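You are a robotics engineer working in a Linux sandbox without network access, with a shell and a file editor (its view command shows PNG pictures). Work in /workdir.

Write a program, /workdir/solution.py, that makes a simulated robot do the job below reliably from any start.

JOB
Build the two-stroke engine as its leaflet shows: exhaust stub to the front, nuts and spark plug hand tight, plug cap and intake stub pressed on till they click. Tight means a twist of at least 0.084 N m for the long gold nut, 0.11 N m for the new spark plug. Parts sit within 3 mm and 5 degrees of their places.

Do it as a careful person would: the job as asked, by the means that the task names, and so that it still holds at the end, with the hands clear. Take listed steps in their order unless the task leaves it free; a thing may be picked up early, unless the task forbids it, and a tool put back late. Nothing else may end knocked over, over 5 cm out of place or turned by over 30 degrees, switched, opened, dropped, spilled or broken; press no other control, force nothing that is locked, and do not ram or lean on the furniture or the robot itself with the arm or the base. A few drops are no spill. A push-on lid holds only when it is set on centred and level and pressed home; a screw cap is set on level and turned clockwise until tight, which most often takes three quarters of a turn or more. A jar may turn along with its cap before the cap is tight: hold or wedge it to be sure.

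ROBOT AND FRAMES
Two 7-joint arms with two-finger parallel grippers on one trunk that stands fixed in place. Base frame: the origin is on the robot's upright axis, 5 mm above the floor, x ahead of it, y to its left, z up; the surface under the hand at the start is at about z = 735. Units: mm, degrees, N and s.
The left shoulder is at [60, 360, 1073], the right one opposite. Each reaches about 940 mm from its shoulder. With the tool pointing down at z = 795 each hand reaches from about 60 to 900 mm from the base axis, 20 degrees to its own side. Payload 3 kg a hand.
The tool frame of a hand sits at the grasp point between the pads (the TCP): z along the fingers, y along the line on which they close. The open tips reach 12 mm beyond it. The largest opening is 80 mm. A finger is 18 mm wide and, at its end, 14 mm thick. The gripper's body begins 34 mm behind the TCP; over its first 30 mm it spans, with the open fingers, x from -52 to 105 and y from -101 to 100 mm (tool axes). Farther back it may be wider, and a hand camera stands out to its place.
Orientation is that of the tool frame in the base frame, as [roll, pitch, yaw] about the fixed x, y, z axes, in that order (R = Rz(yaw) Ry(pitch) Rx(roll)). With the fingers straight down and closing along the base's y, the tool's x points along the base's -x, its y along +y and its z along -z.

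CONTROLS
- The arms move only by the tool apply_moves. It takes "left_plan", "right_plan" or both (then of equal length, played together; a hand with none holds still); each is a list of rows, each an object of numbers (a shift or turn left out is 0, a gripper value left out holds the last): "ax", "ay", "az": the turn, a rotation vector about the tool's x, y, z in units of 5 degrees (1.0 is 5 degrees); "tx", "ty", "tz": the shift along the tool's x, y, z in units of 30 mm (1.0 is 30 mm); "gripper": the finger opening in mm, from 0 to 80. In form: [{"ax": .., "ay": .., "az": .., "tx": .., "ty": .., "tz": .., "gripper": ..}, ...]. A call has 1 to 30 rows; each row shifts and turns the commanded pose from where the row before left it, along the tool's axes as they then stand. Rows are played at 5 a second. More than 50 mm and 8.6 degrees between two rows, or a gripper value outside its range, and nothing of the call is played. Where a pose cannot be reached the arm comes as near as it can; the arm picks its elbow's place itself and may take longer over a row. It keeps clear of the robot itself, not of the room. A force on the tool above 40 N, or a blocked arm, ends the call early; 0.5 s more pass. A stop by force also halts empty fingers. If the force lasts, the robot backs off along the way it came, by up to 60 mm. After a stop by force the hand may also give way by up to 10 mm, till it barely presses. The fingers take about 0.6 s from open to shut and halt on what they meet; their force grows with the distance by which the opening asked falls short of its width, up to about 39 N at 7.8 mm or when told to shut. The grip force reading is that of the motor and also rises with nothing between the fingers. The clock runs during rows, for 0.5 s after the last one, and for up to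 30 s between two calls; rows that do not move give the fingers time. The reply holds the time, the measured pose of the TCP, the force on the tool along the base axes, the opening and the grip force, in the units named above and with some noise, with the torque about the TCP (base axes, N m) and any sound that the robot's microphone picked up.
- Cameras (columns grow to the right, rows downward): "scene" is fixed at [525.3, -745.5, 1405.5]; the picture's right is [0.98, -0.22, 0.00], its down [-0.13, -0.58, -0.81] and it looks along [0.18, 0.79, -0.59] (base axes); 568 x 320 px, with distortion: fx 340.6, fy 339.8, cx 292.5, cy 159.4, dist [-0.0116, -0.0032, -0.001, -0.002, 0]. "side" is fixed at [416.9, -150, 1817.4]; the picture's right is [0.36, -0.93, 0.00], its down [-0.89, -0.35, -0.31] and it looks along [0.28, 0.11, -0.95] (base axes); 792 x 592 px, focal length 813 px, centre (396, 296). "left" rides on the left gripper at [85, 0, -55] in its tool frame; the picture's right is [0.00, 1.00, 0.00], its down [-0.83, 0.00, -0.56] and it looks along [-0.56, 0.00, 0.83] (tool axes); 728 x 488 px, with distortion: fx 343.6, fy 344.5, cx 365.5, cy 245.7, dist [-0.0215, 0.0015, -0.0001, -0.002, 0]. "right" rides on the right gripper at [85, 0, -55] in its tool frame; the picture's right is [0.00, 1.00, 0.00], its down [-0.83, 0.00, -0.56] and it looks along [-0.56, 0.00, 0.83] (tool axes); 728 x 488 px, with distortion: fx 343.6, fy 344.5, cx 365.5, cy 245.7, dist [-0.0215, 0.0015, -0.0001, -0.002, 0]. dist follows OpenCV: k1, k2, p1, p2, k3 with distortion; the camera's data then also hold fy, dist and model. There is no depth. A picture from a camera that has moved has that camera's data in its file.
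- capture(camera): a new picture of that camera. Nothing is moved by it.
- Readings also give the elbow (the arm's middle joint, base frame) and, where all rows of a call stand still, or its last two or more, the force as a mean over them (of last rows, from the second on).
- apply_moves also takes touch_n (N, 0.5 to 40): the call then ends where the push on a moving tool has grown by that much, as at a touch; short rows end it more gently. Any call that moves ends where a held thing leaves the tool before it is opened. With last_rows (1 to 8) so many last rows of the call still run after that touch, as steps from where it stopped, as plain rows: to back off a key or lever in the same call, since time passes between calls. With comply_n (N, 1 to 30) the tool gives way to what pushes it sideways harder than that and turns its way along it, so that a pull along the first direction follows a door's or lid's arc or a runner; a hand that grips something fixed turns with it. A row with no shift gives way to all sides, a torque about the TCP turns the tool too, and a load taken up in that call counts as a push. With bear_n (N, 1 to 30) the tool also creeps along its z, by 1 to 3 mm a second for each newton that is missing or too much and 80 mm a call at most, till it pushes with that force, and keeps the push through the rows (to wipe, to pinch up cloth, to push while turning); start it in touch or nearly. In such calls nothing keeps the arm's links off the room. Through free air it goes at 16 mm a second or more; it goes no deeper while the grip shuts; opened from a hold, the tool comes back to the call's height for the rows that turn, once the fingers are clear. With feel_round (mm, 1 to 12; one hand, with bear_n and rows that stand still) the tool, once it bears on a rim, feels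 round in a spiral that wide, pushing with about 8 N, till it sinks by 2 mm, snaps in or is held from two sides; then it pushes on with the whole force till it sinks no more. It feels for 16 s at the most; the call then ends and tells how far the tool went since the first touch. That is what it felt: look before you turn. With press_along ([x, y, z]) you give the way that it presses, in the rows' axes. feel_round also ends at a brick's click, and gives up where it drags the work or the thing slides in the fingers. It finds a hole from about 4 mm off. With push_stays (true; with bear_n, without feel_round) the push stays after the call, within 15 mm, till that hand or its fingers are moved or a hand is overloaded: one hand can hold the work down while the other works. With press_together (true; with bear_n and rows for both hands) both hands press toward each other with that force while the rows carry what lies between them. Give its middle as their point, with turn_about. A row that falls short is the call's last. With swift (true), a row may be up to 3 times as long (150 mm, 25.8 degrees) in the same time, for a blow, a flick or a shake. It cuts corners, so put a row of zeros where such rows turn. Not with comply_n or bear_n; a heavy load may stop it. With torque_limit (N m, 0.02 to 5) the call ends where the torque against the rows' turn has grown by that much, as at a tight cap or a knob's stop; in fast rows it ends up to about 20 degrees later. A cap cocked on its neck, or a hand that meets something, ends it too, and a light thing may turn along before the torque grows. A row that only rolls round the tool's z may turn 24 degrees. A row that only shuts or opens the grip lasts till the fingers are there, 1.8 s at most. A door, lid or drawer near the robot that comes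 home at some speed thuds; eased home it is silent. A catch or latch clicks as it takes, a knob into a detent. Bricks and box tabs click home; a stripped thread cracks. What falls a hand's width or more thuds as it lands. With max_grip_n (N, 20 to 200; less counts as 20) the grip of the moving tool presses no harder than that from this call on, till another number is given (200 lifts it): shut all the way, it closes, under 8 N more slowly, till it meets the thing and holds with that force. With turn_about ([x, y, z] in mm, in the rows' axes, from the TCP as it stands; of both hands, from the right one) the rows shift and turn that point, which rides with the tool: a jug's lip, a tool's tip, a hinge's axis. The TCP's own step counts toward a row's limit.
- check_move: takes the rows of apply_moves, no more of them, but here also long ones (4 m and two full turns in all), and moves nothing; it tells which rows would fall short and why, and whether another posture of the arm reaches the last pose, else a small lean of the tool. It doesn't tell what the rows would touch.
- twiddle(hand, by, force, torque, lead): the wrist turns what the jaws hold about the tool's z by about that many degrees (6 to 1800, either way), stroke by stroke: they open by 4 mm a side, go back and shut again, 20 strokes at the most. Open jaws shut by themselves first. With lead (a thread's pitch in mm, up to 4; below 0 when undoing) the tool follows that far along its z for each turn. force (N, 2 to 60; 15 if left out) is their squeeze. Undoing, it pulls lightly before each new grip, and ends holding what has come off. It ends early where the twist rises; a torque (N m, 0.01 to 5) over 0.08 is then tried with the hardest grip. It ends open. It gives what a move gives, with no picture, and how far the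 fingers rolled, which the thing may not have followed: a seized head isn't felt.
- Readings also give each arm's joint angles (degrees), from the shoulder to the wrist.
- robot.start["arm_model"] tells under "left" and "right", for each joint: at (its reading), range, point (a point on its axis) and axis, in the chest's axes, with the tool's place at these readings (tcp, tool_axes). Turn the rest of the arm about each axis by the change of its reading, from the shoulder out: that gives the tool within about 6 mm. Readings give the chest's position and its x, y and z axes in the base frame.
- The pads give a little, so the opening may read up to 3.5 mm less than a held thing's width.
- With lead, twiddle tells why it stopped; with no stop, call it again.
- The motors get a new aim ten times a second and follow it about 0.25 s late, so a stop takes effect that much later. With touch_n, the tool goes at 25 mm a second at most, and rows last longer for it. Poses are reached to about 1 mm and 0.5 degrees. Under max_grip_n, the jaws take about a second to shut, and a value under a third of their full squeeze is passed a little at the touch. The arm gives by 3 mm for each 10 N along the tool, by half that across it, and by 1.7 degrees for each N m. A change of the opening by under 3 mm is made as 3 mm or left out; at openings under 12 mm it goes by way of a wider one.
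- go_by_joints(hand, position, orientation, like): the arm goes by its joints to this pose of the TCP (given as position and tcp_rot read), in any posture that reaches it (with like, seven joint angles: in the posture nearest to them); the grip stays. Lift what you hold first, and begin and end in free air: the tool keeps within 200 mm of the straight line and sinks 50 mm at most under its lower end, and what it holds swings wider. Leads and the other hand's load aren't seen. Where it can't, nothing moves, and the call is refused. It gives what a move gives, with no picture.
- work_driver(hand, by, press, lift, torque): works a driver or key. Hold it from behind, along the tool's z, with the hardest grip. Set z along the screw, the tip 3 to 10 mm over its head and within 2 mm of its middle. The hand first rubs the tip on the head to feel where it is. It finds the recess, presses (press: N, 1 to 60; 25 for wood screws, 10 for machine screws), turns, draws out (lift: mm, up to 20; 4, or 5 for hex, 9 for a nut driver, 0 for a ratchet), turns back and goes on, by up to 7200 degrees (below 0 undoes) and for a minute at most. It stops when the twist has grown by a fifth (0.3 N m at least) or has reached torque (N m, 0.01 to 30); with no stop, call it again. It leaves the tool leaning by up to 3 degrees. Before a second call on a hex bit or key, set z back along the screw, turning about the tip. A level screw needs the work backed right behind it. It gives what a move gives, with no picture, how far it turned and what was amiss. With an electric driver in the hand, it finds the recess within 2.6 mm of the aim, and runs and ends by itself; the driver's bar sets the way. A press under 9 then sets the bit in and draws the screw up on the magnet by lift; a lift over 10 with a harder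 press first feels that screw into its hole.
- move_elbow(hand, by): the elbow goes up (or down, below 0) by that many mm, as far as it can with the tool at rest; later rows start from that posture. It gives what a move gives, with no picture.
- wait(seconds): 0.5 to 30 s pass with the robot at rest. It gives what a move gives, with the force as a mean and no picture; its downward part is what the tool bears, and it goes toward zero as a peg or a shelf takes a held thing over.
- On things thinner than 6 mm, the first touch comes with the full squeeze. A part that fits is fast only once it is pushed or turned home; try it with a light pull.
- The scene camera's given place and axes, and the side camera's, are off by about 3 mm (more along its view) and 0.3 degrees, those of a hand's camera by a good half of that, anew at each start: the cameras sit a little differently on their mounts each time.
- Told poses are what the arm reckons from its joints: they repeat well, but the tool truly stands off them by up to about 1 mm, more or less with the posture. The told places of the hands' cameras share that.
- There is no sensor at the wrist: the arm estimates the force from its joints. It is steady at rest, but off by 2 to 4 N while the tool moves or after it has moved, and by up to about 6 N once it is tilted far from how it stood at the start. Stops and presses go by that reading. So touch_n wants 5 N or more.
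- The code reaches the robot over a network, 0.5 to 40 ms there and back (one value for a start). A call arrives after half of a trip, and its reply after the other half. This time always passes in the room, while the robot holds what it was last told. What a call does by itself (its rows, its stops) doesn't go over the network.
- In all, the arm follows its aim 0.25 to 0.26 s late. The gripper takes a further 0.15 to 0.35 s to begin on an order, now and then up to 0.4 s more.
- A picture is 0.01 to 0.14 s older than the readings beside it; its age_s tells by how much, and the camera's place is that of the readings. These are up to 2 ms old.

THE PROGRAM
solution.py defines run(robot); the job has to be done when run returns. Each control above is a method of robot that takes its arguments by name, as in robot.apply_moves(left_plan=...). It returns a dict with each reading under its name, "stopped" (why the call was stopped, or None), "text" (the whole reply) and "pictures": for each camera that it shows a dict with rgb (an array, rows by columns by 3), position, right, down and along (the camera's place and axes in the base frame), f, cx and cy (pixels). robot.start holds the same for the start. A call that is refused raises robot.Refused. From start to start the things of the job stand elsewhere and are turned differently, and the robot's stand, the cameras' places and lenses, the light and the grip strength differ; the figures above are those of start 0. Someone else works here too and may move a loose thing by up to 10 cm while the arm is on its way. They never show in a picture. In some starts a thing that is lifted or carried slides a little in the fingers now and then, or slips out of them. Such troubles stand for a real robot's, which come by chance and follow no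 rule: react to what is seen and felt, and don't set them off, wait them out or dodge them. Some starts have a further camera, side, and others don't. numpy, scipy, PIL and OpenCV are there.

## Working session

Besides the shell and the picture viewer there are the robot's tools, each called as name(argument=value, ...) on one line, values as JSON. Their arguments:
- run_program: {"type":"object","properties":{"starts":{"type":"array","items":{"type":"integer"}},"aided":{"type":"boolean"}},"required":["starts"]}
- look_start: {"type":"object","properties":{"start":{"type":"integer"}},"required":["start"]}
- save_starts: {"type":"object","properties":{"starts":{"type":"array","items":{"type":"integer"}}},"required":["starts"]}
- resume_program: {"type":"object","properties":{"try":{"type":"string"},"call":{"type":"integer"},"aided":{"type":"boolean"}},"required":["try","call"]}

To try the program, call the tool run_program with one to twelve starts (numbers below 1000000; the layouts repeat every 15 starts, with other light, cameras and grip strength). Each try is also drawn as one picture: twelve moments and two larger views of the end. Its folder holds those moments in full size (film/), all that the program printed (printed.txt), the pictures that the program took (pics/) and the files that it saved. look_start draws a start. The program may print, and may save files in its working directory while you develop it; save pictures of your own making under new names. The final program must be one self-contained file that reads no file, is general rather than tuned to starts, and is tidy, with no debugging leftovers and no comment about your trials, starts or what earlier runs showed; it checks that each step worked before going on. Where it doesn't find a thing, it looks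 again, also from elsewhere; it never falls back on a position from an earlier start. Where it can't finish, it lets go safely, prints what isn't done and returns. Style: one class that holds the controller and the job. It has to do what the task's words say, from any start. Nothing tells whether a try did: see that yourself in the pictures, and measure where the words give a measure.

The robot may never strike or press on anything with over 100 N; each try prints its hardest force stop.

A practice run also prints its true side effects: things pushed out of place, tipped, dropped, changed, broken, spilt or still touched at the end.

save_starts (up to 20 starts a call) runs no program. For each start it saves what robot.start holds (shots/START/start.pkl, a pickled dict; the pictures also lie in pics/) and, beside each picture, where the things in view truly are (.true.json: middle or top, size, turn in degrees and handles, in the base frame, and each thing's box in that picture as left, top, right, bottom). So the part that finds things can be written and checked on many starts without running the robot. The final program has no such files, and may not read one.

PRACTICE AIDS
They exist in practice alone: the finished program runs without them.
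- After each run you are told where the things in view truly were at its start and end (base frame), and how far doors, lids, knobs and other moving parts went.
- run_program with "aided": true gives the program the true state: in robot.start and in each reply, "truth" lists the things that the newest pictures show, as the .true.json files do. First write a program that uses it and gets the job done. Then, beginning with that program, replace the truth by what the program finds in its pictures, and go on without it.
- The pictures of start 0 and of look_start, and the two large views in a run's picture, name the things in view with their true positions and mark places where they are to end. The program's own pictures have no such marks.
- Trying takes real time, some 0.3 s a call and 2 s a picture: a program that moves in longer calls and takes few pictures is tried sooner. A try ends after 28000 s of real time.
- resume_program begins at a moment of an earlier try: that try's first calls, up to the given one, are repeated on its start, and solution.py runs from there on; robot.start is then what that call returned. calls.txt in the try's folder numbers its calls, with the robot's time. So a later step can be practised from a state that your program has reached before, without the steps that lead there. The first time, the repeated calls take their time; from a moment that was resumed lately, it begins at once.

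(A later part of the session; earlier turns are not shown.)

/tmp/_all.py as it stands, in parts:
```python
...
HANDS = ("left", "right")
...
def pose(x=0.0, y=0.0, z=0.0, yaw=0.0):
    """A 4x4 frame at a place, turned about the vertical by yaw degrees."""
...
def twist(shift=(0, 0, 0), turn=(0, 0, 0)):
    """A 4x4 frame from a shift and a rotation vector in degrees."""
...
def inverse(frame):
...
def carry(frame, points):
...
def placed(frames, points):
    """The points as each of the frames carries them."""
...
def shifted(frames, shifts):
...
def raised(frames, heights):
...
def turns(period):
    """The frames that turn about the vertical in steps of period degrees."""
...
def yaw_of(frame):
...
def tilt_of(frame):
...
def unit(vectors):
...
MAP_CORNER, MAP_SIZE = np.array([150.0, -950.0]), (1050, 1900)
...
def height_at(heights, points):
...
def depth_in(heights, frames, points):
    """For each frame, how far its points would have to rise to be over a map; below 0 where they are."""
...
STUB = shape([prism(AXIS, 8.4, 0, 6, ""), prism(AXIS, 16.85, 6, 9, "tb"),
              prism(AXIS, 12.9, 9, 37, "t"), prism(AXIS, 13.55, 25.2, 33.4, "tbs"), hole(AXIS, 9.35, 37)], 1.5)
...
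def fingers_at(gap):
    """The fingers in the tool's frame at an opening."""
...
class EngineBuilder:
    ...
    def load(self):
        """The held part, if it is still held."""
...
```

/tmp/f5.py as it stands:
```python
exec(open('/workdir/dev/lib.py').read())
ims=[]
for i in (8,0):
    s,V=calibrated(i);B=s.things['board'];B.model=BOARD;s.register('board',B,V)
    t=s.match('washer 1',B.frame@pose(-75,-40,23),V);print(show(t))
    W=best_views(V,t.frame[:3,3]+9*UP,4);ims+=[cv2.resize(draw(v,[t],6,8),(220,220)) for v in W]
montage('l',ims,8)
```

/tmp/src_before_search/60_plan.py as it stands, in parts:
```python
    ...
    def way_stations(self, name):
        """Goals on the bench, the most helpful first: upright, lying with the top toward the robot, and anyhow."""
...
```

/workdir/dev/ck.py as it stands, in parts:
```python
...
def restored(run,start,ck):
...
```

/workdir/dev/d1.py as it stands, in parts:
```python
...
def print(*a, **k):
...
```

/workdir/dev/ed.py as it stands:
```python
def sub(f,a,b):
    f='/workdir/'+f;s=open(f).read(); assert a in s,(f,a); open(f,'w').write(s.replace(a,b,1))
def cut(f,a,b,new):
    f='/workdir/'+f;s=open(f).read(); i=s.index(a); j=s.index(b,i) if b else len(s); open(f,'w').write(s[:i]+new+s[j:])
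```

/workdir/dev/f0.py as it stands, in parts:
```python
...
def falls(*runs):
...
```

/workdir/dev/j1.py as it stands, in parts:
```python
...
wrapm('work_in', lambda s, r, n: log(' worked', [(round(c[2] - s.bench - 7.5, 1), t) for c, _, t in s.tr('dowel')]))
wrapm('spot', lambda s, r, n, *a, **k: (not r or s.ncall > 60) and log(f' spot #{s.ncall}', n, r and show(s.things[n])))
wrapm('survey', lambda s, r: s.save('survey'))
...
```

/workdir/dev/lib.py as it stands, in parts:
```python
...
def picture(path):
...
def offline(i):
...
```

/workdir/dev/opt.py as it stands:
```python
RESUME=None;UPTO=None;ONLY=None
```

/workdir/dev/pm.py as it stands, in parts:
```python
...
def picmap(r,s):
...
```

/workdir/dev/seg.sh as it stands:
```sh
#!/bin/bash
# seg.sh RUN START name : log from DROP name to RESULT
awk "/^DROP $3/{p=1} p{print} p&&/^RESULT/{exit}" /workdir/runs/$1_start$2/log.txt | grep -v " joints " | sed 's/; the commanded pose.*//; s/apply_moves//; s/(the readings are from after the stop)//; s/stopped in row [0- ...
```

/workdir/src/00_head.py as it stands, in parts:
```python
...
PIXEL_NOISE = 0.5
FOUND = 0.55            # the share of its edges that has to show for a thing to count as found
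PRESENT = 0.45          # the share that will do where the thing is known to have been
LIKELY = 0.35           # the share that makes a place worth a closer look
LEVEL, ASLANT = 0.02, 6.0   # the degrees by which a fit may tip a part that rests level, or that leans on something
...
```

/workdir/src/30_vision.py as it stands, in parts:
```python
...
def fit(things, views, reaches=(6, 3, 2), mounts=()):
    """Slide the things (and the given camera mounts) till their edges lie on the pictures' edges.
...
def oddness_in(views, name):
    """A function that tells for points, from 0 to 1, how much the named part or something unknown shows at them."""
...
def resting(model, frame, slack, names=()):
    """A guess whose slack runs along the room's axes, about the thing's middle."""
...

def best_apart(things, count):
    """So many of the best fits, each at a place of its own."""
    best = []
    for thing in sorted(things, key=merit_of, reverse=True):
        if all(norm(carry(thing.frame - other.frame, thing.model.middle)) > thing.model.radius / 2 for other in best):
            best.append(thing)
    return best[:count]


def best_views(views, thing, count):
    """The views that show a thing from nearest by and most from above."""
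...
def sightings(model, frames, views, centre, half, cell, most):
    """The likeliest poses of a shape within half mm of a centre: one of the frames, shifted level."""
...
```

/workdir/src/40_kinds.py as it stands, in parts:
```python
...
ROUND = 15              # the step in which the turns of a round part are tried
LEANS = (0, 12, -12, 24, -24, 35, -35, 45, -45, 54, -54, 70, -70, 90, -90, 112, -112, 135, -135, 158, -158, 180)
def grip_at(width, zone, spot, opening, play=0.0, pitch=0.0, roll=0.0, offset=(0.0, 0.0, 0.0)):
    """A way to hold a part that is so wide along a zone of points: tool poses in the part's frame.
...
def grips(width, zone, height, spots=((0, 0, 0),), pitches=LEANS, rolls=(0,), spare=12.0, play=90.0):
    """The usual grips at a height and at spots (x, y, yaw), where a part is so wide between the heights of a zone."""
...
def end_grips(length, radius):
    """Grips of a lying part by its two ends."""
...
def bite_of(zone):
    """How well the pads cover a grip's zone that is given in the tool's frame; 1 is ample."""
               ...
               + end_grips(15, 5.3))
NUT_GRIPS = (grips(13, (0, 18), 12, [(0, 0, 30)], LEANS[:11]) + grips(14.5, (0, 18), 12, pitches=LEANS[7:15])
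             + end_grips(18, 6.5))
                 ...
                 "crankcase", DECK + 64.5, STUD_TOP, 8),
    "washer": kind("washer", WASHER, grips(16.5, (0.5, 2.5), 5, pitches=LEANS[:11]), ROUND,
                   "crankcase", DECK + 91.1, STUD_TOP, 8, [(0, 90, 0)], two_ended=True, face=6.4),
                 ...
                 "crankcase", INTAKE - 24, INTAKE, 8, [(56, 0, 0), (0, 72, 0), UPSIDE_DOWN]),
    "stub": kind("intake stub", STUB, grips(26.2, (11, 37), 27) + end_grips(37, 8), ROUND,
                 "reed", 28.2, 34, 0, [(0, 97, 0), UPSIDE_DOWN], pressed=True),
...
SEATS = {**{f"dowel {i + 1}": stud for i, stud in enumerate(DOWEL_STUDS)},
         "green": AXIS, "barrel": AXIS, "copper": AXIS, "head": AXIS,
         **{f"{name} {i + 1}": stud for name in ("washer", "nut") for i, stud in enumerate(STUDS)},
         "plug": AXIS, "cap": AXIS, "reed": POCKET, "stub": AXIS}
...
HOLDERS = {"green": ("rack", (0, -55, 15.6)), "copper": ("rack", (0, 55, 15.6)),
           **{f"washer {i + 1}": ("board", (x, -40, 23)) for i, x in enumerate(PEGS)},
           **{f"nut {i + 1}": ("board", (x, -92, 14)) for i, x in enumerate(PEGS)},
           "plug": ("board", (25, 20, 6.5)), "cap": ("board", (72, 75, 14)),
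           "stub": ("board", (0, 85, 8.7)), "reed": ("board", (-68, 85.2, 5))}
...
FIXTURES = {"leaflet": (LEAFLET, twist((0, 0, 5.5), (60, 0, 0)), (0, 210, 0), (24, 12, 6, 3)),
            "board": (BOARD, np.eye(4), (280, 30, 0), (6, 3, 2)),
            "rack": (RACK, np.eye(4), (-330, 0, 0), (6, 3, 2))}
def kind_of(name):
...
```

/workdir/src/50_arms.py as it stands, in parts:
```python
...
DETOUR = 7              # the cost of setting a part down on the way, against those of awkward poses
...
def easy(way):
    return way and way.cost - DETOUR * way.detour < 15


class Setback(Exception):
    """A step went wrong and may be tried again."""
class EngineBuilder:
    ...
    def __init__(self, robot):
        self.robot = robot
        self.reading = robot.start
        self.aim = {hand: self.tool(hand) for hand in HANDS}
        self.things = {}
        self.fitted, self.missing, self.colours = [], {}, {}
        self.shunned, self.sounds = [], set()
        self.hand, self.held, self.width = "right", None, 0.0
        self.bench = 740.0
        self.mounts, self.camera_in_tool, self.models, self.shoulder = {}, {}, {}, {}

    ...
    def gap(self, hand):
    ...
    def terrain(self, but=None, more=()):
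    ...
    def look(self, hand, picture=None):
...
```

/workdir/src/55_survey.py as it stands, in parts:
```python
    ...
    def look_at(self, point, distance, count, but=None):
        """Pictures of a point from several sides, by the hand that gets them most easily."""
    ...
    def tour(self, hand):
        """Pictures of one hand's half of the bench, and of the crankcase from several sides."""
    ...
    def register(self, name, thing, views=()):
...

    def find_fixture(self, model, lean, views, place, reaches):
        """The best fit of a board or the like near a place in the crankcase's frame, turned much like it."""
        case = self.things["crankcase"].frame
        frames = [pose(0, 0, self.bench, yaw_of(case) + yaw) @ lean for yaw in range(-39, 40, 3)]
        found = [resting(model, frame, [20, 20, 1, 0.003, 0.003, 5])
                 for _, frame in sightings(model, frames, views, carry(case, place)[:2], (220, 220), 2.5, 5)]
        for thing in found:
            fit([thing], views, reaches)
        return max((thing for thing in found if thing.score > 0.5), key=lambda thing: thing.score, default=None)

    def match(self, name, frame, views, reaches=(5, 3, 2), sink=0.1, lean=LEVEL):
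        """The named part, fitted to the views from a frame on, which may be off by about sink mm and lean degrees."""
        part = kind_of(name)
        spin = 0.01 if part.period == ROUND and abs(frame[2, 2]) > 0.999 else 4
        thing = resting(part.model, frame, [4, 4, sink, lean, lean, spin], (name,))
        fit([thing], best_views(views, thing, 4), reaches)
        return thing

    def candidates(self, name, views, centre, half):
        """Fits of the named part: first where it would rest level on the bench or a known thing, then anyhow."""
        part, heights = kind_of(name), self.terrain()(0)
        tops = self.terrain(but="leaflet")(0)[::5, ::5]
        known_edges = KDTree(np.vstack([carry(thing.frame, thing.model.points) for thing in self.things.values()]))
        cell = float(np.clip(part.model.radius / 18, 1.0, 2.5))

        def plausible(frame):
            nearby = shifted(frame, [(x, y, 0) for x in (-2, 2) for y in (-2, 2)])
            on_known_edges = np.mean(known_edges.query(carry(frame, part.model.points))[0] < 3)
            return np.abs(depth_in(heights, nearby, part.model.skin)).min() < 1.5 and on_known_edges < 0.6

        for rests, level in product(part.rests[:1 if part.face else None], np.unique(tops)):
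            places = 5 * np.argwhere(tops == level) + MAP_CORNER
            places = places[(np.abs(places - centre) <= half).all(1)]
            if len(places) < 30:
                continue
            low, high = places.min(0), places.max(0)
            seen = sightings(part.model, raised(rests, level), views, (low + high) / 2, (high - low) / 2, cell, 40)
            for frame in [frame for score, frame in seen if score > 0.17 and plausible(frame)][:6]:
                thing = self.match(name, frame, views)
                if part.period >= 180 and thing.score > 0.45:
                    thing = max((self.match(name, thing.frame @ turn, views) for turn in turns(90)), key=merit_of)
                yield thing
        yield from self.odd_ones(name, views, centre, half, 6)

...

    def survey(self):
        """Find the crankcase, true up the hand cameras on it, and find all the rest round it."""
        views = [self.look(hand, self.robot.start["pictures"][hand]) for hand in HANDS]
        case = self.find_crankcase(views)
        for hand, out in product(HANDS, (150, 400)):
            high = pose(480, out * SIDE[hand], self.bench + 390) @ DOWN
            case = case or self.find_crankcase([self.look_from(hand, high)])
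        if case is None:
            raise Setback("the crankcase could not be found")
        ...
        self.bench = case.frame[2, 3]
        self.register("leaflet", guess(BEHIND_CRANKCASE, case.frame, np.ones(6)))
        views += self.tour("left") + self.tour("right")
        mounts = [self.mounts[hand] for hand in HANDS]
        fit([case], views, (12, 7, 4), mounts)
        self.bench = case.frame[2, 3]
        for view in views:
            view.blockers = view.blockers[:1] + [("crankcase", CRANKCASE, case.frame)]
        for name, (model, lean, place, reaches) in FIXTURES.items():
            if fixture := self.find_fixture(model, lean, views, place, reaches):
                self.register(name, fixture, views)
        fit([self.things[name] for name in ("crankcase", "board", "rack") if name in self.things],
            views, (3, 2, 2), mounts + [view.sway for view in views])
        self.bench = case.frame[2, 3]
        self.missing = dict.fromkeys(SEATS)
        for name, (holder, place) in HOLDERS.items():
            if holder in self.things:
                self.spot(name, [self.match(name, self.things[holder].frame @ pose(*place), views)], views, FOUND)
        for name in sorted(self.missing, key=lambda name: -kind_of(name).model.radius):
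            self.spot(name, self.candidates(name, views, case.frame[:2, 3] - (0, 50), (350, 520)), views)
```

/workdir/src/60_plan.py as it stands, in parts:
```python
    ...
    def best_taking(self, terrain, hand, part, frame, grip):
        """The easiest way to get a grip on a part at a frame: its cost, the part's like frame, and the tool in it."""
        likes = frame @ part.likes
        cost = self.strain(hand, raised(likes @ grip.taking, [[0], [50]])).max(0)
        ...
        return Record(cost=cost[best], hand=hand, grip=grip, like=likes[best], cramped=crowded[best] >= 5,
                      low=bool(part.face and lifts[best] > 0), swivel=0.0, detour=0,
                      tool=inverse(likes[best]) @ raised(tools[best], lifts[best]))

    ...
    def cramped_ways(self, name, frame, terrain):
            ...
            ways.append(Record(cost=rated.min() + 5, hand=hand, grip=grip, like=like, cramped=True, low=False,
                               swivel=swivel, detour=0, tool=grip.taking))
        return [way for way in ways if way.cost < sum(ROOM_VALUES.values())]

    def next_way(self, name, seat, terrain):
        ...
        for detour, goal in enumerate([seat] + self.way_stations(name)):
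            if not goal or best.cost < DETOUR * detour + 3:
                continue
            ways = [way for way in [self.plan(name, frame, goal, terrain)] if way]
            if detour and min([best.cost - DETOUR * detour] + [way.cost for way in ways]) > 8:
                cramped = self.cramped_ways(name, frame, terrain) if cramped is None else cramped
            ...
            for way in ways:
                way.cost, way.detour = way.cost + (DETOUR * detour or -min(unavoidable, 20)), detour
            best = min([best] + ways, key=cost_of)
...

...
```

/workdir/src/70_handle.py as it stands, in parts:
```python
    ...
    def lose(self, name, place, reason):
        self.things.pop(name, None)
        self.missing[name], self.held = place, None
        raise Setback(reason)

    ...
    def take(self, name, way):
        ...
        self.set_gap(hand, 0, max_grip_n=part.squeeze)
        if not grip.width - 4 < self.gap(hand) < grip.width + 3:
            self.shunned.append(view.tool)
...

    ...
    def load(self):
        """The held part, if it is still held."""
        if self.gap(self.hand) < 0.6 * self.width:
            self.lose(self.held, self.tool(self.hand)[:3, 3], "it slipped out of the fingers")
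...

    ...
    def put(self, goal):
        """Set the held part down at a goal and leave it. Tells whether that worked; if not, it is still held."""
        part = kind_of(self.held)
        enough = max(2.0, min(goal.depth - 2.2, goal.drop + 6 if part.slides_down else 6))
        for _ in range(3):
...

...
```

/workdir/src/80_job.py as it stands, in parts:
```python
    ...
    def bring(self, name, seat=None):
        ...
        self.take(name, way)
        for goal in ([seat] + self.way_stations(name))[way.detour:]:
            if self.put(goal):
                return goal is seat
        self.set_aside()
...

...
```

```bash
cd /workdir && export OMP_NUM_THREADS=1; cp -r src /tmp/src_bak30; cat > /tmp/e.py <<'EOF'
exec(open('/workdir/dev/ed.py').read())
f='src/55_survey.py'
cut(f,'    def find_fixture(','    def match(','''    def find_fixture(self, name, views):
        """Find a holder or the leaflet near its usual place. A holder that was pushed has taken its parts along."""
        (model, lean, place, reaches), case = FIXTURES[name], self.things["crankcase"].frame
        frames = [pose(0, 0, self.bench, yaw_of(case) + yaw) @ lean for yaw in range(-39, 40, 3)]
        for view in views:
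            view.blockers = [entry for entry in view.blockers if entry[0] != name]
        found = [resting(model, frame, [20, 20, 1, 0.003, 0.003, 5])
                 for _, frame in sightings(model, frames, views, carry(case, place)[:2], (220, 220), 2.5, 5)]
        for thing in found:
            fit([thing], views, reaches)
        if not (best := max((thing for thing in found if thing.score > 0.5), key=merit_of, default=None)):
            return
        for part, (holder, place) in HOLDERS.items():
            if holder == name and {part, name} <= set(self.things):
                on_holder = inverse(self.things[name].frame) @ self.things[part].frame
                if norm(on_holder[:3, 3] - place) < 5:
                    self.things[part].frame = best.frame @ on_holder
        self.register(name, best, views)

''')
sub(f,'''        fit([thing], best_views(views, thing, 4), reaches)
''','''        fit([thing], best_views(views, thing, 4), reaches)
        thing.frame = raised(thing.frame, max(0.0, self.bench - carry(thing.frame, part.model.skin)[:, 2].min()))
''')
cut(f,'    def candidates(','    def survey(','''    def level_fits(self, name, views, centre, half):
        """Fits of the named part where it would rest level on the bench or on a known thing."""
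        part, heights = kind_of(name), self.terrain()(0)
        tops = self.terrain(but="leaflet")(0)[::5, ::5]
        known_edges = KDTree(np.vstack([carry(thing.frame, thing.model.points) for thing in self.things.values()]))
        cell = float(np.clip(part.model.radius / 18, 1.0, 2.5))

        def plausible(frame):
            nearby = shifted(frame, [(x, y, 0) for x in (-2, 2) for y in (-2, 2)])
            on_known_edges = np.mean(known_edges.query(carry(frame, part.model.points))[0] < 3)
            return np.abs(depth_in(heights, nearby, part.model.skin)).min() < 1.5 and on_known_edges < 0.6

        for rests, level in product(part.rests[:1 if part.face else None], np.unique(tops)):
            places = 5 * np.argwhere(tops == level) + MAP_CORNER
            places = places[(np.abs(places - centre) <= half).all(1)]
            if len(places) < 30:
                continue
            low, high = places.min(0), places.max(0)
            seen = sightings(part.model, raised(rests, level), views, (low + high) / 2, (high - low) / 2, cell, 40)
            for frame in [frame for score, frame in seen if score > 0.17 and plausible(frame)][:6]:
                thing = self.match(name, frame, views)
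                if part.period >= 180 and thing.score > 0.45:
                    thing = max((self.match(name, thing.frame @ turn, views) for turn in turns(90)), key=merit_of)
                yield thing

    def odd_fits(self, name, views, oddness, centre, half, count):
        """Fits of a part that may lie anyhow, at so many of the places where something unknown shows."""
        part, heights = kind_of(name), self.terrain(but=name)(0)
        model, chance = part.model, np.random.default_rng(0)
        points = chance.permutation(model.skin)[:150]
        grid = centre + np.dstack(np.mgrid[-half[0]:half[0]:2, -half[1]:half[1]:2])
        ground = cv2.GaussianBlur(oddness(np.dstack([grid, height_at(heights, grid) + 4])), (0, 0), model.radius / 4)
        ground -= 0.8 * cv2.GaussianBlur(ground, (0, 0), model.radius)
        peaks = (ground == cv2.dilate(ground, np.ones((9, 9)))) & (ground > 0.07)

        def tossed(frames, leans, scatter):
            steps = chance.normal(0, scatter, (len(frames), 6)) * np.r_[[model.radius / 4] * 3, 1, 1, 8]
            steps[:, 3:5] *= 2 * leans[:, None]
            frames = shifted(frames @ twist(model.middle), steps[:, :3])
            frames[:, :3, :3] = Rotation.from_rotvec(steps[:, 3:], degrees=True).as_matrix() @ frames[:, :3, :3]
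            frames = frames @ twist(-model.middle)
            frames = raised(frames, depth_in(heights, frames, points))
            return frames, oddness(placed(frames, points)).mean(1)

        def judged(frame, lean):
            return rescored(self.match(name, frame, views, (8, 4, 2), 0.3 + lean / 3, lean), oddness)

        for place in grid[peaks][np.argsort(-ground[peaks])[:count]]:
            frames = np.vstack([chance.choice(rests, 4800 // len(part.rests)) for rests in part.rests])
            leans = chance.choice([LEVEL, ASLANT], len(frames))
            frames, rates = tossed(shifted(frames, (*place, 0) - placed(frames, [model.middle])[:, 0]), leans, 1)
            best = np.argsort(-rates)[:60]
            frames, rates, leans = frames[best], rates[best], leans[best]
            for scatter in np.geomspace(0.6, 0.15, 60):
                trials, rated = tossed(frames, leans, scatter)
                frames[rated > rates], rates = trials[rated > rates], np.maximum(rated, rates)
            thing = max(map(judged, frames, leans), key=merit_of)
            spins = {60: (15, 30, 45), 180: (90,), 360: (90, 180, 270)}.get(part.period, ())
            yield max([thing] + [judged(thing.frame @ pose(yaw=spin), thing.slack[3]) for spin in spins], key=merit_of)

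    def unclaimed(self, name, fits):
        """Those fits of a part that do not lie where another loose part is known to be."""
        others = [thing for other, thing in self.things.items() if other in SEATS and other not in [name, *self.fitted]]
        return (thing for thing in fits if all(
            norm(middle_of(thing) - middle_of(other)) > min(thing.model.radius, other.model.radius) / 2
            for other in others))

    def likeliest(self, name, fits, views, centre, half, count):
        """The best few of some fits of a part and of those at whatever else stands out round a place."""
        oddness = oddness_in(views, name)
        fits = [rescored(thing, oddness) for thing in fits]
        fits += self.odd_fits(name, views, oddness, centre, half, 2 * count - 1)
        return [thing for thing in best_apart(self.unclaimed(name, fits), count) if thing.score > LIKELY]

    def spot(self, name, views, centre, half):
        """Find a part round a place, by a sure fit or else by a closer look. Tells whether it is found."""
        doubtful = []
        for thing in self.unclaimed(name, self.level_fits(name, views, centre, half)):
            if thing.score > SURE and thing.seen > len(thing.model.points) and abs(thing.frame[2, 2]) > 0.9999:
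                self.register(name, thing, views)
                return True
            doubtful.append(thing)
        for thing in self.likeliest(name, doubtful, views, centre, half, 4):
            closer = self.look_at(middle_of(thing), 190, 2)
            again = self.match(name, thing.frame, closer, (8, 4, 2), *thing.slack[2:4])
            for best in self.likeliest(name, [again], closer, middle_of(thing)[:2], [thing.model.radius + 15] * 2, 1):
                if best.score > FOUND:
                    self.register(name, best, views)
                    return True
        return False

    def on_its_holder(self, name, views):
        """Find a part at the place that the kit has for it. Tells whether it is there."""
        holder, place = HOLDERS.get(name, (None, None))
        if holder in self.things:
            thing = self.match(name, self.things[holder].frame @ pose(*place), views)
            if LIKELY < thing.score <= FOUND:
                thing = self.match(name, thing.expected, self.look_at(middle_of(thing), 190, 2))
            if thing.score > FOUND and thing.seen > len(thing.model.points) / 2:
                self.register(name, thing, views)
        return name in self.things

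    def search(self, name):
        """Find a part that is not where it was: round that place first, then on the whole bench."""
        place, case = self.missing[name], self.things["crankcase"].frame[:2, 3]
        if place is not None:
            if self.spot(name, self.look_at(np.append(place[:2], self.bench), 330, 3), place[:2], (190, 190)):
                return
        views = self.tour("left") + self.tour("right")
        if name in HOLDERS:
            self.find_fixture(HOLDERS[name][0], views)
        if not (self.on_its_holder(name, views) or self.spot(name, views, case - (50, 50), (400, 600))):
            raise Setback("it could not be found")

''')
cut(f,'        for name, (model, lean, place, reaches) in FIXTURES','        fit([self.things[name] for','''        for name in FIXTURES:
            self.find_fixture(name, views)
''')
cut(f,'        for name, (holder, place) in HOLDERS.items():\n            if holder in self.things:\n                self.spot',None,'''        strays = [name for name in SEATS if not self.on_its_holder(name, views)]
        for name in sorted(strays, key=lambda name: -kind_of(name).model.radius):
            self.spot(name, views, case.frame[:2, 3] - (0, 50), (350, 520))

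''')
f='src/30_vision.py'
sub(f,'''def best_apart(''','''def middle_of(thing):
    return carry(thing.frame, thing.model.middle)


def rescored(thing, oddness):
    """Favours a fit that stands out from what is round it, and one that rests level."""
    inside = carry(thing.frame, thing.model.skin)
    around = inside + unit((inside - middle_of(thing)) * [1, 1, 0]) * (6 + 0.4 * thing.model.radius)
    thing.score += 0.5 * min(oddness(inside).mean() - 0.7 * oddness(around).mean(), 0.55) - 0.13 - thing.slack[3] / 100
    return thing


def best_apart(''')
sub(f,'norm(carry(thing.frame - other.frame, thing.model.middle))','norm(middle_of(thing) - middle_of(other))')
sub('src/00_head.py','FOUND = 0.55            # the share of its edges that has to show for a thing to count as found','SURE = 0.7              # the share of its edges that has to show for a thing to count as found at a glance\nFOUND = 0.55            # the share that will do at a closer look')
# grips
f='src/40_kinds.py'
sub(f,'grips(26.2, (11, 37), 27) + end_grips(37, 8)','grips(26.2, (11, 37), 27)')
sub(f,'''NUT_GRIPS =''','''WASHER_GRIPS = grips(16.5, (0.5, 2.5), 5, pitches=LEANS[:11])
WASHER_GRIPS += [grip_at(16.5, WASHER_GRIPS[0].zone, pose(z=5), 28.5, 90, side * pitch, 0, (side * aside, 0, 0))
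                 for pitch, aside in ((14, 6.5), (26, 9)) for side in (1, -1)]      # with the pads' lower corners
NUT_GRIPS =''')
sub(f,'WASHER, grips(16.5, (0.5, 2.5), 5, pitches=LEANS[:11]), ROUND','WASHER, WASHER_GRIPS, ROUND')
f='src/70_handle.py'
sub(f,'''        if not grip.width - 4 < self.gap(hand) < grip.width + 3:''','''        squashed = 0.4 * grip.width if part.model is STUB else grip.width - 4
        if not squashed < self.gap(hand) < grip.width + 3:''')
sub(f,'< 0.6 * self.width','< 0.4 * self.width')
sub(f,'''goal.drop + 6 if part.slides_down else 6))''','''goal.drop + 6 if part.slides_down else 6)) if goal.base else 8.0''')
f='src/60_plan.py'
sub(f,'''            if not goal or best.cost < DETOUR * detour + 3:
                continue
''','''            toll = DETOUR * (detour + 2 * (detour >= self.stages.get(name, np.inf)))
            if not goal or best.cost < toll + 3:
                continue
''')
sub(f,'[best.cost - DETOUR * detour]','[best.cost - toll]')
sub(f,'way.cost, way.detour = way.cost + (DETOUR * detour or -min(unavoidable, 20)), detour','way.cost, way.detour, way.toll = way.cost + (toll or -min(unavoidable, 20)), detour, toll')
sub(f,'swivel=0.0, detour=0,','swivel=0.0, toll=0,')
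sub(f,'swivel=swivel, detour=0,','swivel=swivel, toll=0,')
f='src/50_arms.py'
sub(f,'way.cost - DETOUR * way.detour < 15','way.cost - way.toll < 15')
sub(f,'''self.fitted, self.missing, self.colours = [], {}, {}''','''self.fitted, self.missing, self.colours, self.stages = [], {}, {}, {}''')
sub('src/70_handle.py','''        self.things.pop(name, None)
''','''        self.things.pop(name, None)
        self.stages.pop(name, None)
''')
sub('src/80_job.py','''        for goal in ([seat] + self.way_stations(name))[way.detour:]:
            if self.put(goal):
''','''        for stage, goal in list(enumerate([seat] + self.way_stations(name)))[way.detour:]:
            if self.put(goal):
                self.stages[name] = stage or np.inf
''')
EOF
python3 /tmp/e.py; cd dev; cat > /tmp/a.py <<'EOF'
exec(open('/workdir/dev/lib.py').read())
for g in WASHER_GRIPS[:5]+WASHER_GRIPS[-4:]:
    low=carry(g.taking,fingers_at(20).skin)[:,2].min();t=raised(g.taking,.7-low);z=carry(inverse(t),g.zone)
    print(round(180-tilt_of(t)),z[0].round(1),z[-1].round(1),bite_of(z).round(2))
EOF
python3 /tmp/a.py; (cp /tmp/falls.pkl /tmp/falls29.pkl; time python3 f1.py 029 030) 2>&1 | cut -c1-900
```

```text
0 [ 0.   0.  12.4] [ 0.   0.  10.4] 0.71
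12 [-1.9  0.  13.9] [-1.5  0.  11.9] 0.0
12 [ 1.9  0.  13.9] [ 1.5  0.  11.9] 0.0
24 [-4.2  0.  14.5] [-3.4  0.  12.6] 0.0
24 [ 4.2  0.  14.5] [ 3.4  0.  12.6] 0.0
14 [ 3.9  0.  15.6] [ 4.3  0.  13.6] 0.0
14 [-3.9  0.  15.6] [-4.3  0.  13.6] 0.0
26 [ 2.7  0.  18. ] [ 3.5  0.  16.2] 0.0
26 [-2.7  0.  18. ] [-3.5  0.  16.2] 0.0
[('dowel 29:14:226', np.float64(0.05)), ('nut 29:14:261', np.float64(0.11)), ('copper 29:14:318', np.float64(0.22)), ('dowel 29:14:351', np.float64(0.25)), ('green 29:3:258', np.float64(0.15)), ('head 29:3:288', np.float64(0.14)), ('washer 29:5:246', 0.0), ('dowel 29:6:245', np.float64(0.59)), ('washer 29:6:391', np.float64(0.07)), ('green 29:6:422', np.float64(0.15)), ('dowel 29:6:455', np.float64(0.14)), ('head 29:7:510', np.float64(0.46)), ('dowel 29:9:277', np.float64(0.58)), ('reed 30:1:664', np.float64(0.07)), ('barrel 30:1:758', np.float64(0.19)), ('plug 30:14:184', np.float64(0.43)), ('dowel 30:14:402', np.float64(0.53)), ('washer 30:4:626', np.float64(0.6)), ('barrel 30:6:848', np.float64(0.32)), ('reed 30:8:514', np.float64(0.07)), ('barrel 30:8:666', np.float64(0.18)), ('dowel 30:9:476', np.float64(0.51))]

real	1m25.708s
user	2m46.043s
sys	0m1.261s
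```

```bash
cd /workdir/dev && export OMP_NUM_THREADS=1; sed -i 's/(side \* aside, 0, 0))/(-side * aside, 0, 0))/' ../src/40_kinds.py; python3 /tmp/a.py | tail -4; cat > f2.py <<'EOF'
exec(open('/workdir/dev/f0.py').read())
from multiprocessing import Pool
def job(f):
    s=restored(f.run,f.st,f.ck);s.things={k:t for k,t in s.things.items()};part=kind_of(f.name);V=[s.view(c) for c in f.far];t0=time.time();mid=carry(f.frame,part.model.middle)
    tt=resting(part.model,f.frame,[1,1,1,1,1,1],(f.name,));v=best_views(V,tt,4)
    if not v: return '',True
    c=s.missing[f.name][:2];half=np.maximum(190,np.abs(mid[:2]-c)+20);D=lambda t:norm(middle_of(t)-mid);tol=max(6,part.model.radius/3)
    L=list(s.unclaimed(f.name,s.level_fits(f.name,V,c,half)));r=f'{f.id} z{mid[2]-s.bench:.0f} t{f.true[2]} {len(v)}v '
    for t in L:
        if t.score>SURE and t.seen>len(t.model.points) and abs(t.frame[2,2])>.9999: return r+f'SURE {t.score:.2f}@{D(t):.0f}',D(t)<3
    T=s.likeliest(f.name,L,V,c,half,4);r+=' '.join(f'{t.score:.2f}@{D(t):.0f}' for t in T);G=[t for t in T if D(t)<tol]
    if not G: return r+' MISS',False
    ok=G[0] is T[0] and T[0].score>.6
    if f.close:
        t=G[0];W=[s.view(k) for k in f.close];B=s.likeliest(f.name,[s.match(f.name,t.frame,W,(8,4,2),*t.slack[2:4])],W,middle_of(t)[:2],[t.model.radius+15]*2,1)
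        r+=' close '+' '.join(f'{t.score:.2f}@{D(t):.0f}' for t in B);ok=ok and bool(B) and B[0].score>.62 and D(B[0])<3
    return r+f' {time.time()-t0:.0f}s',ok
F=[f for f in pickle.load(open('/tmp/falls.pkl','rb')) if f.frame is not None and re.search(sys.argv[1],f.id)]
with Pool(2) as p: R=p.map(job,F,1)
print(len(R),sum(o for r,o in R))
for r,o in sorted(R):
    if not o: print(r)
EOF
time python3 f2.py "dowel|30:"
```

```text
14 [-8.4  0.  12.5] [-7.9  0.  10.6] 0.62
14 [ 8.4  0.  12.5] [ 7.9  0.  10.6] 0.62
26 [-11.9   0.   10.9] [-11.    0.    9.1] 0.0
26 [11.9  0.  10.9] [11.   0.   9.1] 0.0
Still running in the background as job /tmp/bash_jobs.1000/385e3f3ecbd5 (pid 10106).
```

```bash
cd /workdir/dev && export OMP_NUM_THREADS=1; cat > /tmp/e.py <<'EOF'
exec(open('/workdir/dev/ed.py').read())
cut('src/40_kinds.py','WASHER_GRIPS += ','NUT_GRIPS =','''WASHER_GRIPS += [grip_at(16.5, WASHER_GRIPS[0].zone, pose(z=5), 28.5, 90, pitch, 0, (-4.3 * np.sign(pitch), 0, 0))
                 for pitch in (12, -12, 23, -23)]       # with the pads' lower corners
''')
EOF
python3 /tmp/e.py; python3 /tmp/a.py | tail -4
```

```text
12 [-6.  0. 13.] [-5.6  0.  11. ] 0.38
12 [ 6.  0. 13.] [ 5.6  0.  11. ] 0.38
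23 [-7.7  0.  12.9] [-6.9  0.  11.1] 0.43
23 [ 7.7  0.  12.9] [ 6.9  0.  11.1] 0.43
```

```bash
tail -n +5 /tmp/bash_jobs.1000/385e3f3ecbd5/stdout | cut -c1-120; cat /tmp/bash_jobs.1000/385e3f3ecbd5/stderr | head
```

```text
121 109
barrel 30:9:539 z164 t26 3v  MISS
dowel 29:13:268 z5 t90 1v 0.73@77 0.69@1 0.48@124 0.49@109 15s
dowel 29:5:318 z16 t180 2v 0.58@2 0.53@240 0.44@262 0.41@140 close 0.88@0 18s
dowel 29:7:452 z13 t90 2v 0.58@199 0.59@92 0.49@1 0.44@203 close 0.51@1 15s
dowel 30:13:423 z5 t90 3v 0.53@4 0.53@44 0.51@98 0.47@216 close 0.87@1 16s
dowel 30:14:402 z5 t90 3v 0.60@1 0.64@212 0.54@94 0.54@97 close 0.64@3 14s
dowel 30:9:476 z5 t90 3v 0.69@216 0.67@174 0.67@170 0.66@196 MISS
head 30:3:628 z32 t30 3v 0.44@139 0.37@14 close  17s
plug 30:14:184 z14 t78 3v 0.43@5 0.41@84 0.42@226 close 0.59@3 28s
reed 30:13:832 z14 t40 3v 0.60@13 0.46@117 0.47@198 0.45@160 MISS
washer 30:3:441 z2 t171 3v SURE 0.93@74
washer 30:4:626 z17 t0 3v 0.74@220 0.77@186 0.59@17 0.54@178 MISS

real	10m3.425s
user	19m23.040s
sys	0m10.789s
```

```bash
cd /workdir/dev && export OMP_NUM_THREADS=1; sed -i 's/(-4.3 \* np.sign(pitch), 0, 0)/(-5 * np.sign(pitch), 0, 0)/; s/for pitch in (12, -12, 23, -23)\]/for pitch in (12, -12, 20, -20)]/' ../src/40_kinds.py; python3 /tmp/a.py | tail -3; grep -l "pickle.dump.*world" *.py | head -3; cat > s9.py <<'EOF'
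# offline survey from a run's pictures
exec(open('/workdir/dev/ck.py').read())
from multiprocessing import Pool
def job(st):
    run=sys.argv[1];s=offline(int(st)%15);P=picmap(run,st)[0];K=sorted(P);ck=min(int(f.split('ck')[-1][:-4]) for f in glob.glob(f'/workdir/runs/{run}_start{st}/ck*.pkl'));o=restored(run,st,ck);s.shoulder=o.shoulder;t0=time.time()
    for h in HANDS: s.robot.start['pictures'][h]=picture(f'/workdir/runs/{run}_start{st}/pics/000_{h}.png')
    K=[k for k in K if k>0];it=iter(K);out=[]
    s.look_from=lambda h,f:s.look(h,picture(P[next(it)]))
    def look_at(p,*a,**k): out.append(f'closer {p.round()}');return [o.view(k) for k in K[14:] if k<=ck][:2] or [o.view(K[0])]
    s.look_at=look_at;s.survey()
    for n in SEATS:
        if n not in s.things or n not in o.things: out.append(f'{n} {n in s.things} was {n in o.things}')
        elif (d:=norm(middle_of(s.things[n])-middle_of(o.things[n])))>1 or s.things[n].score<.66: out.append(f'{n} d{d:.1f} {s.things[n].score:.2f}')
    return f'{st} {out} {time.time()-t0:.0f}s'
with Pool(2) as p: print('\n'.join(p.map(job,sys.argv[2:],1)))
EOF
python3 s9.py 030 0 11 14 5 2>&1 | tail -8 | cut -c1-200; python3 p2.py 10
```

```text
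12 [ 6.7  0.  12.9] [ 6.3  0.  10.9] 0.48
20 [-7.8  0.  12.8] [-7.1  0.  10.9] 0.48
20 [ 7.8  0.  12.8] [ 7.1  0.  10.9] 0.48
0 ['closer [ 839. -161.  757.]', 'washer 3 d1.2 0.85'] 23s
11 ['closer [ 827. -194.  753.]', 'dowel 2 d1.1 0.94'] 60s
14 ['closer [778. -40. 765.]', 'closer [ 533. -100.  750.]', 'closer [569.  37. 748.]', 'closer [662. 632. 750.]', 'closer [ 917. -381.  750.]', 'closer [ 533. -100.  750.]', 'closer [569.  37. 748.]'
5 ['closer [796. 193. 754.]'] 60s
10:
    reed R c15 tilt43 m[9, 10] turn-155 swivel4 q5=46 bend30 span712 w50 open66 roll-2 bite1.0 16s reed->bench tilt 0
    dowel 1 L c13 tilt45 m[11, 13] turn111 swivel0 q5=48 bend71 span714 w10.5 open20 roll-0 bite1.1 17s
    [dowel 2 no hand can get at it] | 33s
```

```bash
cd /workdir/dev && export OMP_NUM_THREADS=1; cat p3.py; python3 p3.py 10:dowel_2 2>&1 | tail; python3 - <<'EOF'
exec(open('/workdir/dev/lib.py').read())
for i in range(15):
    T,m,b=pickle.load(open(f'/workdir/dev/world{i}.pkl','rb'));c=T['crankcase'].frame
    print(i,c[:2,3].round(),round(yaw_of(c)),*[f"{n[0]}{T[n].frame[:2,3].round().astype(int)}" for n in ('dowel 1','dowel 2','reed') if n in T])
EOF
```

```text
src=open('/workdir/dev/p2.py').read();exec(src[:src.index('class F')])
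import inspect
for a in sys.argv[1:]:
    i,n=a.split(':');i=int(i);n=n.replace('_',' ')
    s=offline(i);s.things,s.mounts,s.bench=pickle.load(open(f'/workdir/dev/world{i}.pkl','rb'));s.cur=n
    if n not in s.things: s.register(n,guess(DOWEL,pose(568,37,s.bench+5.3,113)@twist(turn=(90,0,0))@pose(z=-7.5),[1]*6))
    print([(o,carry(inverse(t.frame),carry(s.things[n].frame,[(0,0,0),(0,0,15)])).round().tolist()) for o,t in s.things.items() if norm(t.frame[:3,3]-s.things[n].frame[:3,3])<180])
    for o in SEATS:
        if o!=n: s.things.pop(o,None)
    t=time.time();code=inspect.getsource(EngineBuilder.cramped_ways).replace('if way.cost < sum(ROOM_VALUES.values())','');import textwrap;exec(textwrap.dedent(code))
    W=sorted(cramped_ways(s,n,s.things[n].frame,s.terrain(n)),key=lambda w:w.cost);print(a,'%.0fs'%(time.time()-t))
    for w in W[:3]: print('   ',desc(s,w))
[('crankcase', [[28.0, 144.0, -0.0], [28.0, 144.0, 15.0]]), ('leaflet', [[77.0, -42.0, 60.0], [77.0, -29.0, 67.0]]), ('reed', [[0.0, -62.0, 0.0], [0.0, -62.0, 15.0]]), ('dowel 1', [[63.0, -29.0, -0.0], [63.0, -29.0, 15.0]]), ('dowel 2', [[0.0, 0.0, 0.0], [0.0, 0.0, 15.0]])]
10:dowel_2 5s
    L c55 tilt47 m[-1, 0] turn102 swivel-1 q5=55 bend47 span717 w10.5 open31 roll-21 bite0.5
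    L c56 tilt35 m[13, 0] turn-98 swivel-48 q5=67 bend24 span697 w10.5 open53 roll12 bite0.5
    R c73 tilt51 m[-1, -1] turn-52 swivel54 q5=71 bend11 span721 w10.5 open65 roll-5 bite0.6
0 [671.  43.] -81 d[782 155] d[763 -50] r[804  37]
1 [675.  -1.] -80 d[ 835 -403] d[ 943 -314] r[ 480 -156]
2 [676.  84.] -77 d[776  82] d[ 751 -340] r[508 -18]
3 [664. -26.] -98 d[751 -30] d[537 -33] r[ 830 -116]
4 [665.  52.] -101 d[ 597 -366] d[ 778 -396] r[780 -26]
5 [658. 188.] -86 d[819 152] d[796 193] r[526  97]
6 [628. 147.] -80 d[ 636 -286] d[525 100] r[ 820 -122]
7 [619. 208.] -77 d[812  96] d[784 168] r[750 274]
8 [643. 267.] -77 d[828 211] d[504 241] r[538  -4]
9 [669.  -3.] -88 d[ 542 -142] d[ 535 -111] r[556 -57]
10 [704.  35.] -78 d[789  66] d[851  38] r[868 -22]
11 [ 680. -177.] -104 d[ 712 -135] d[ 827 -194] r[ 773 -463]
12 [603. 111.] -91 d[752 -23] d[766  14] r[727 157]
13 [662.  27.] -100 d[ 491 -173] d[ 749 -408] r[ 839 -346]
14 [616. 170.] -79 d[ 533 -100] d[563  33] r[501 121]
```

```bash
cd /workdir && sed -i "s/^wrapm('spot', lambda s, r, n, \*a, \*\*k: (not r or s.ncall > 60)/wrapm('spot', lambda s, r, n, *a, **k: True/" dev/j1.py && dev/mk.sh dev/devmix.py dev/opt.py dev/j1.py
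```

```text
1949 solution.py
```

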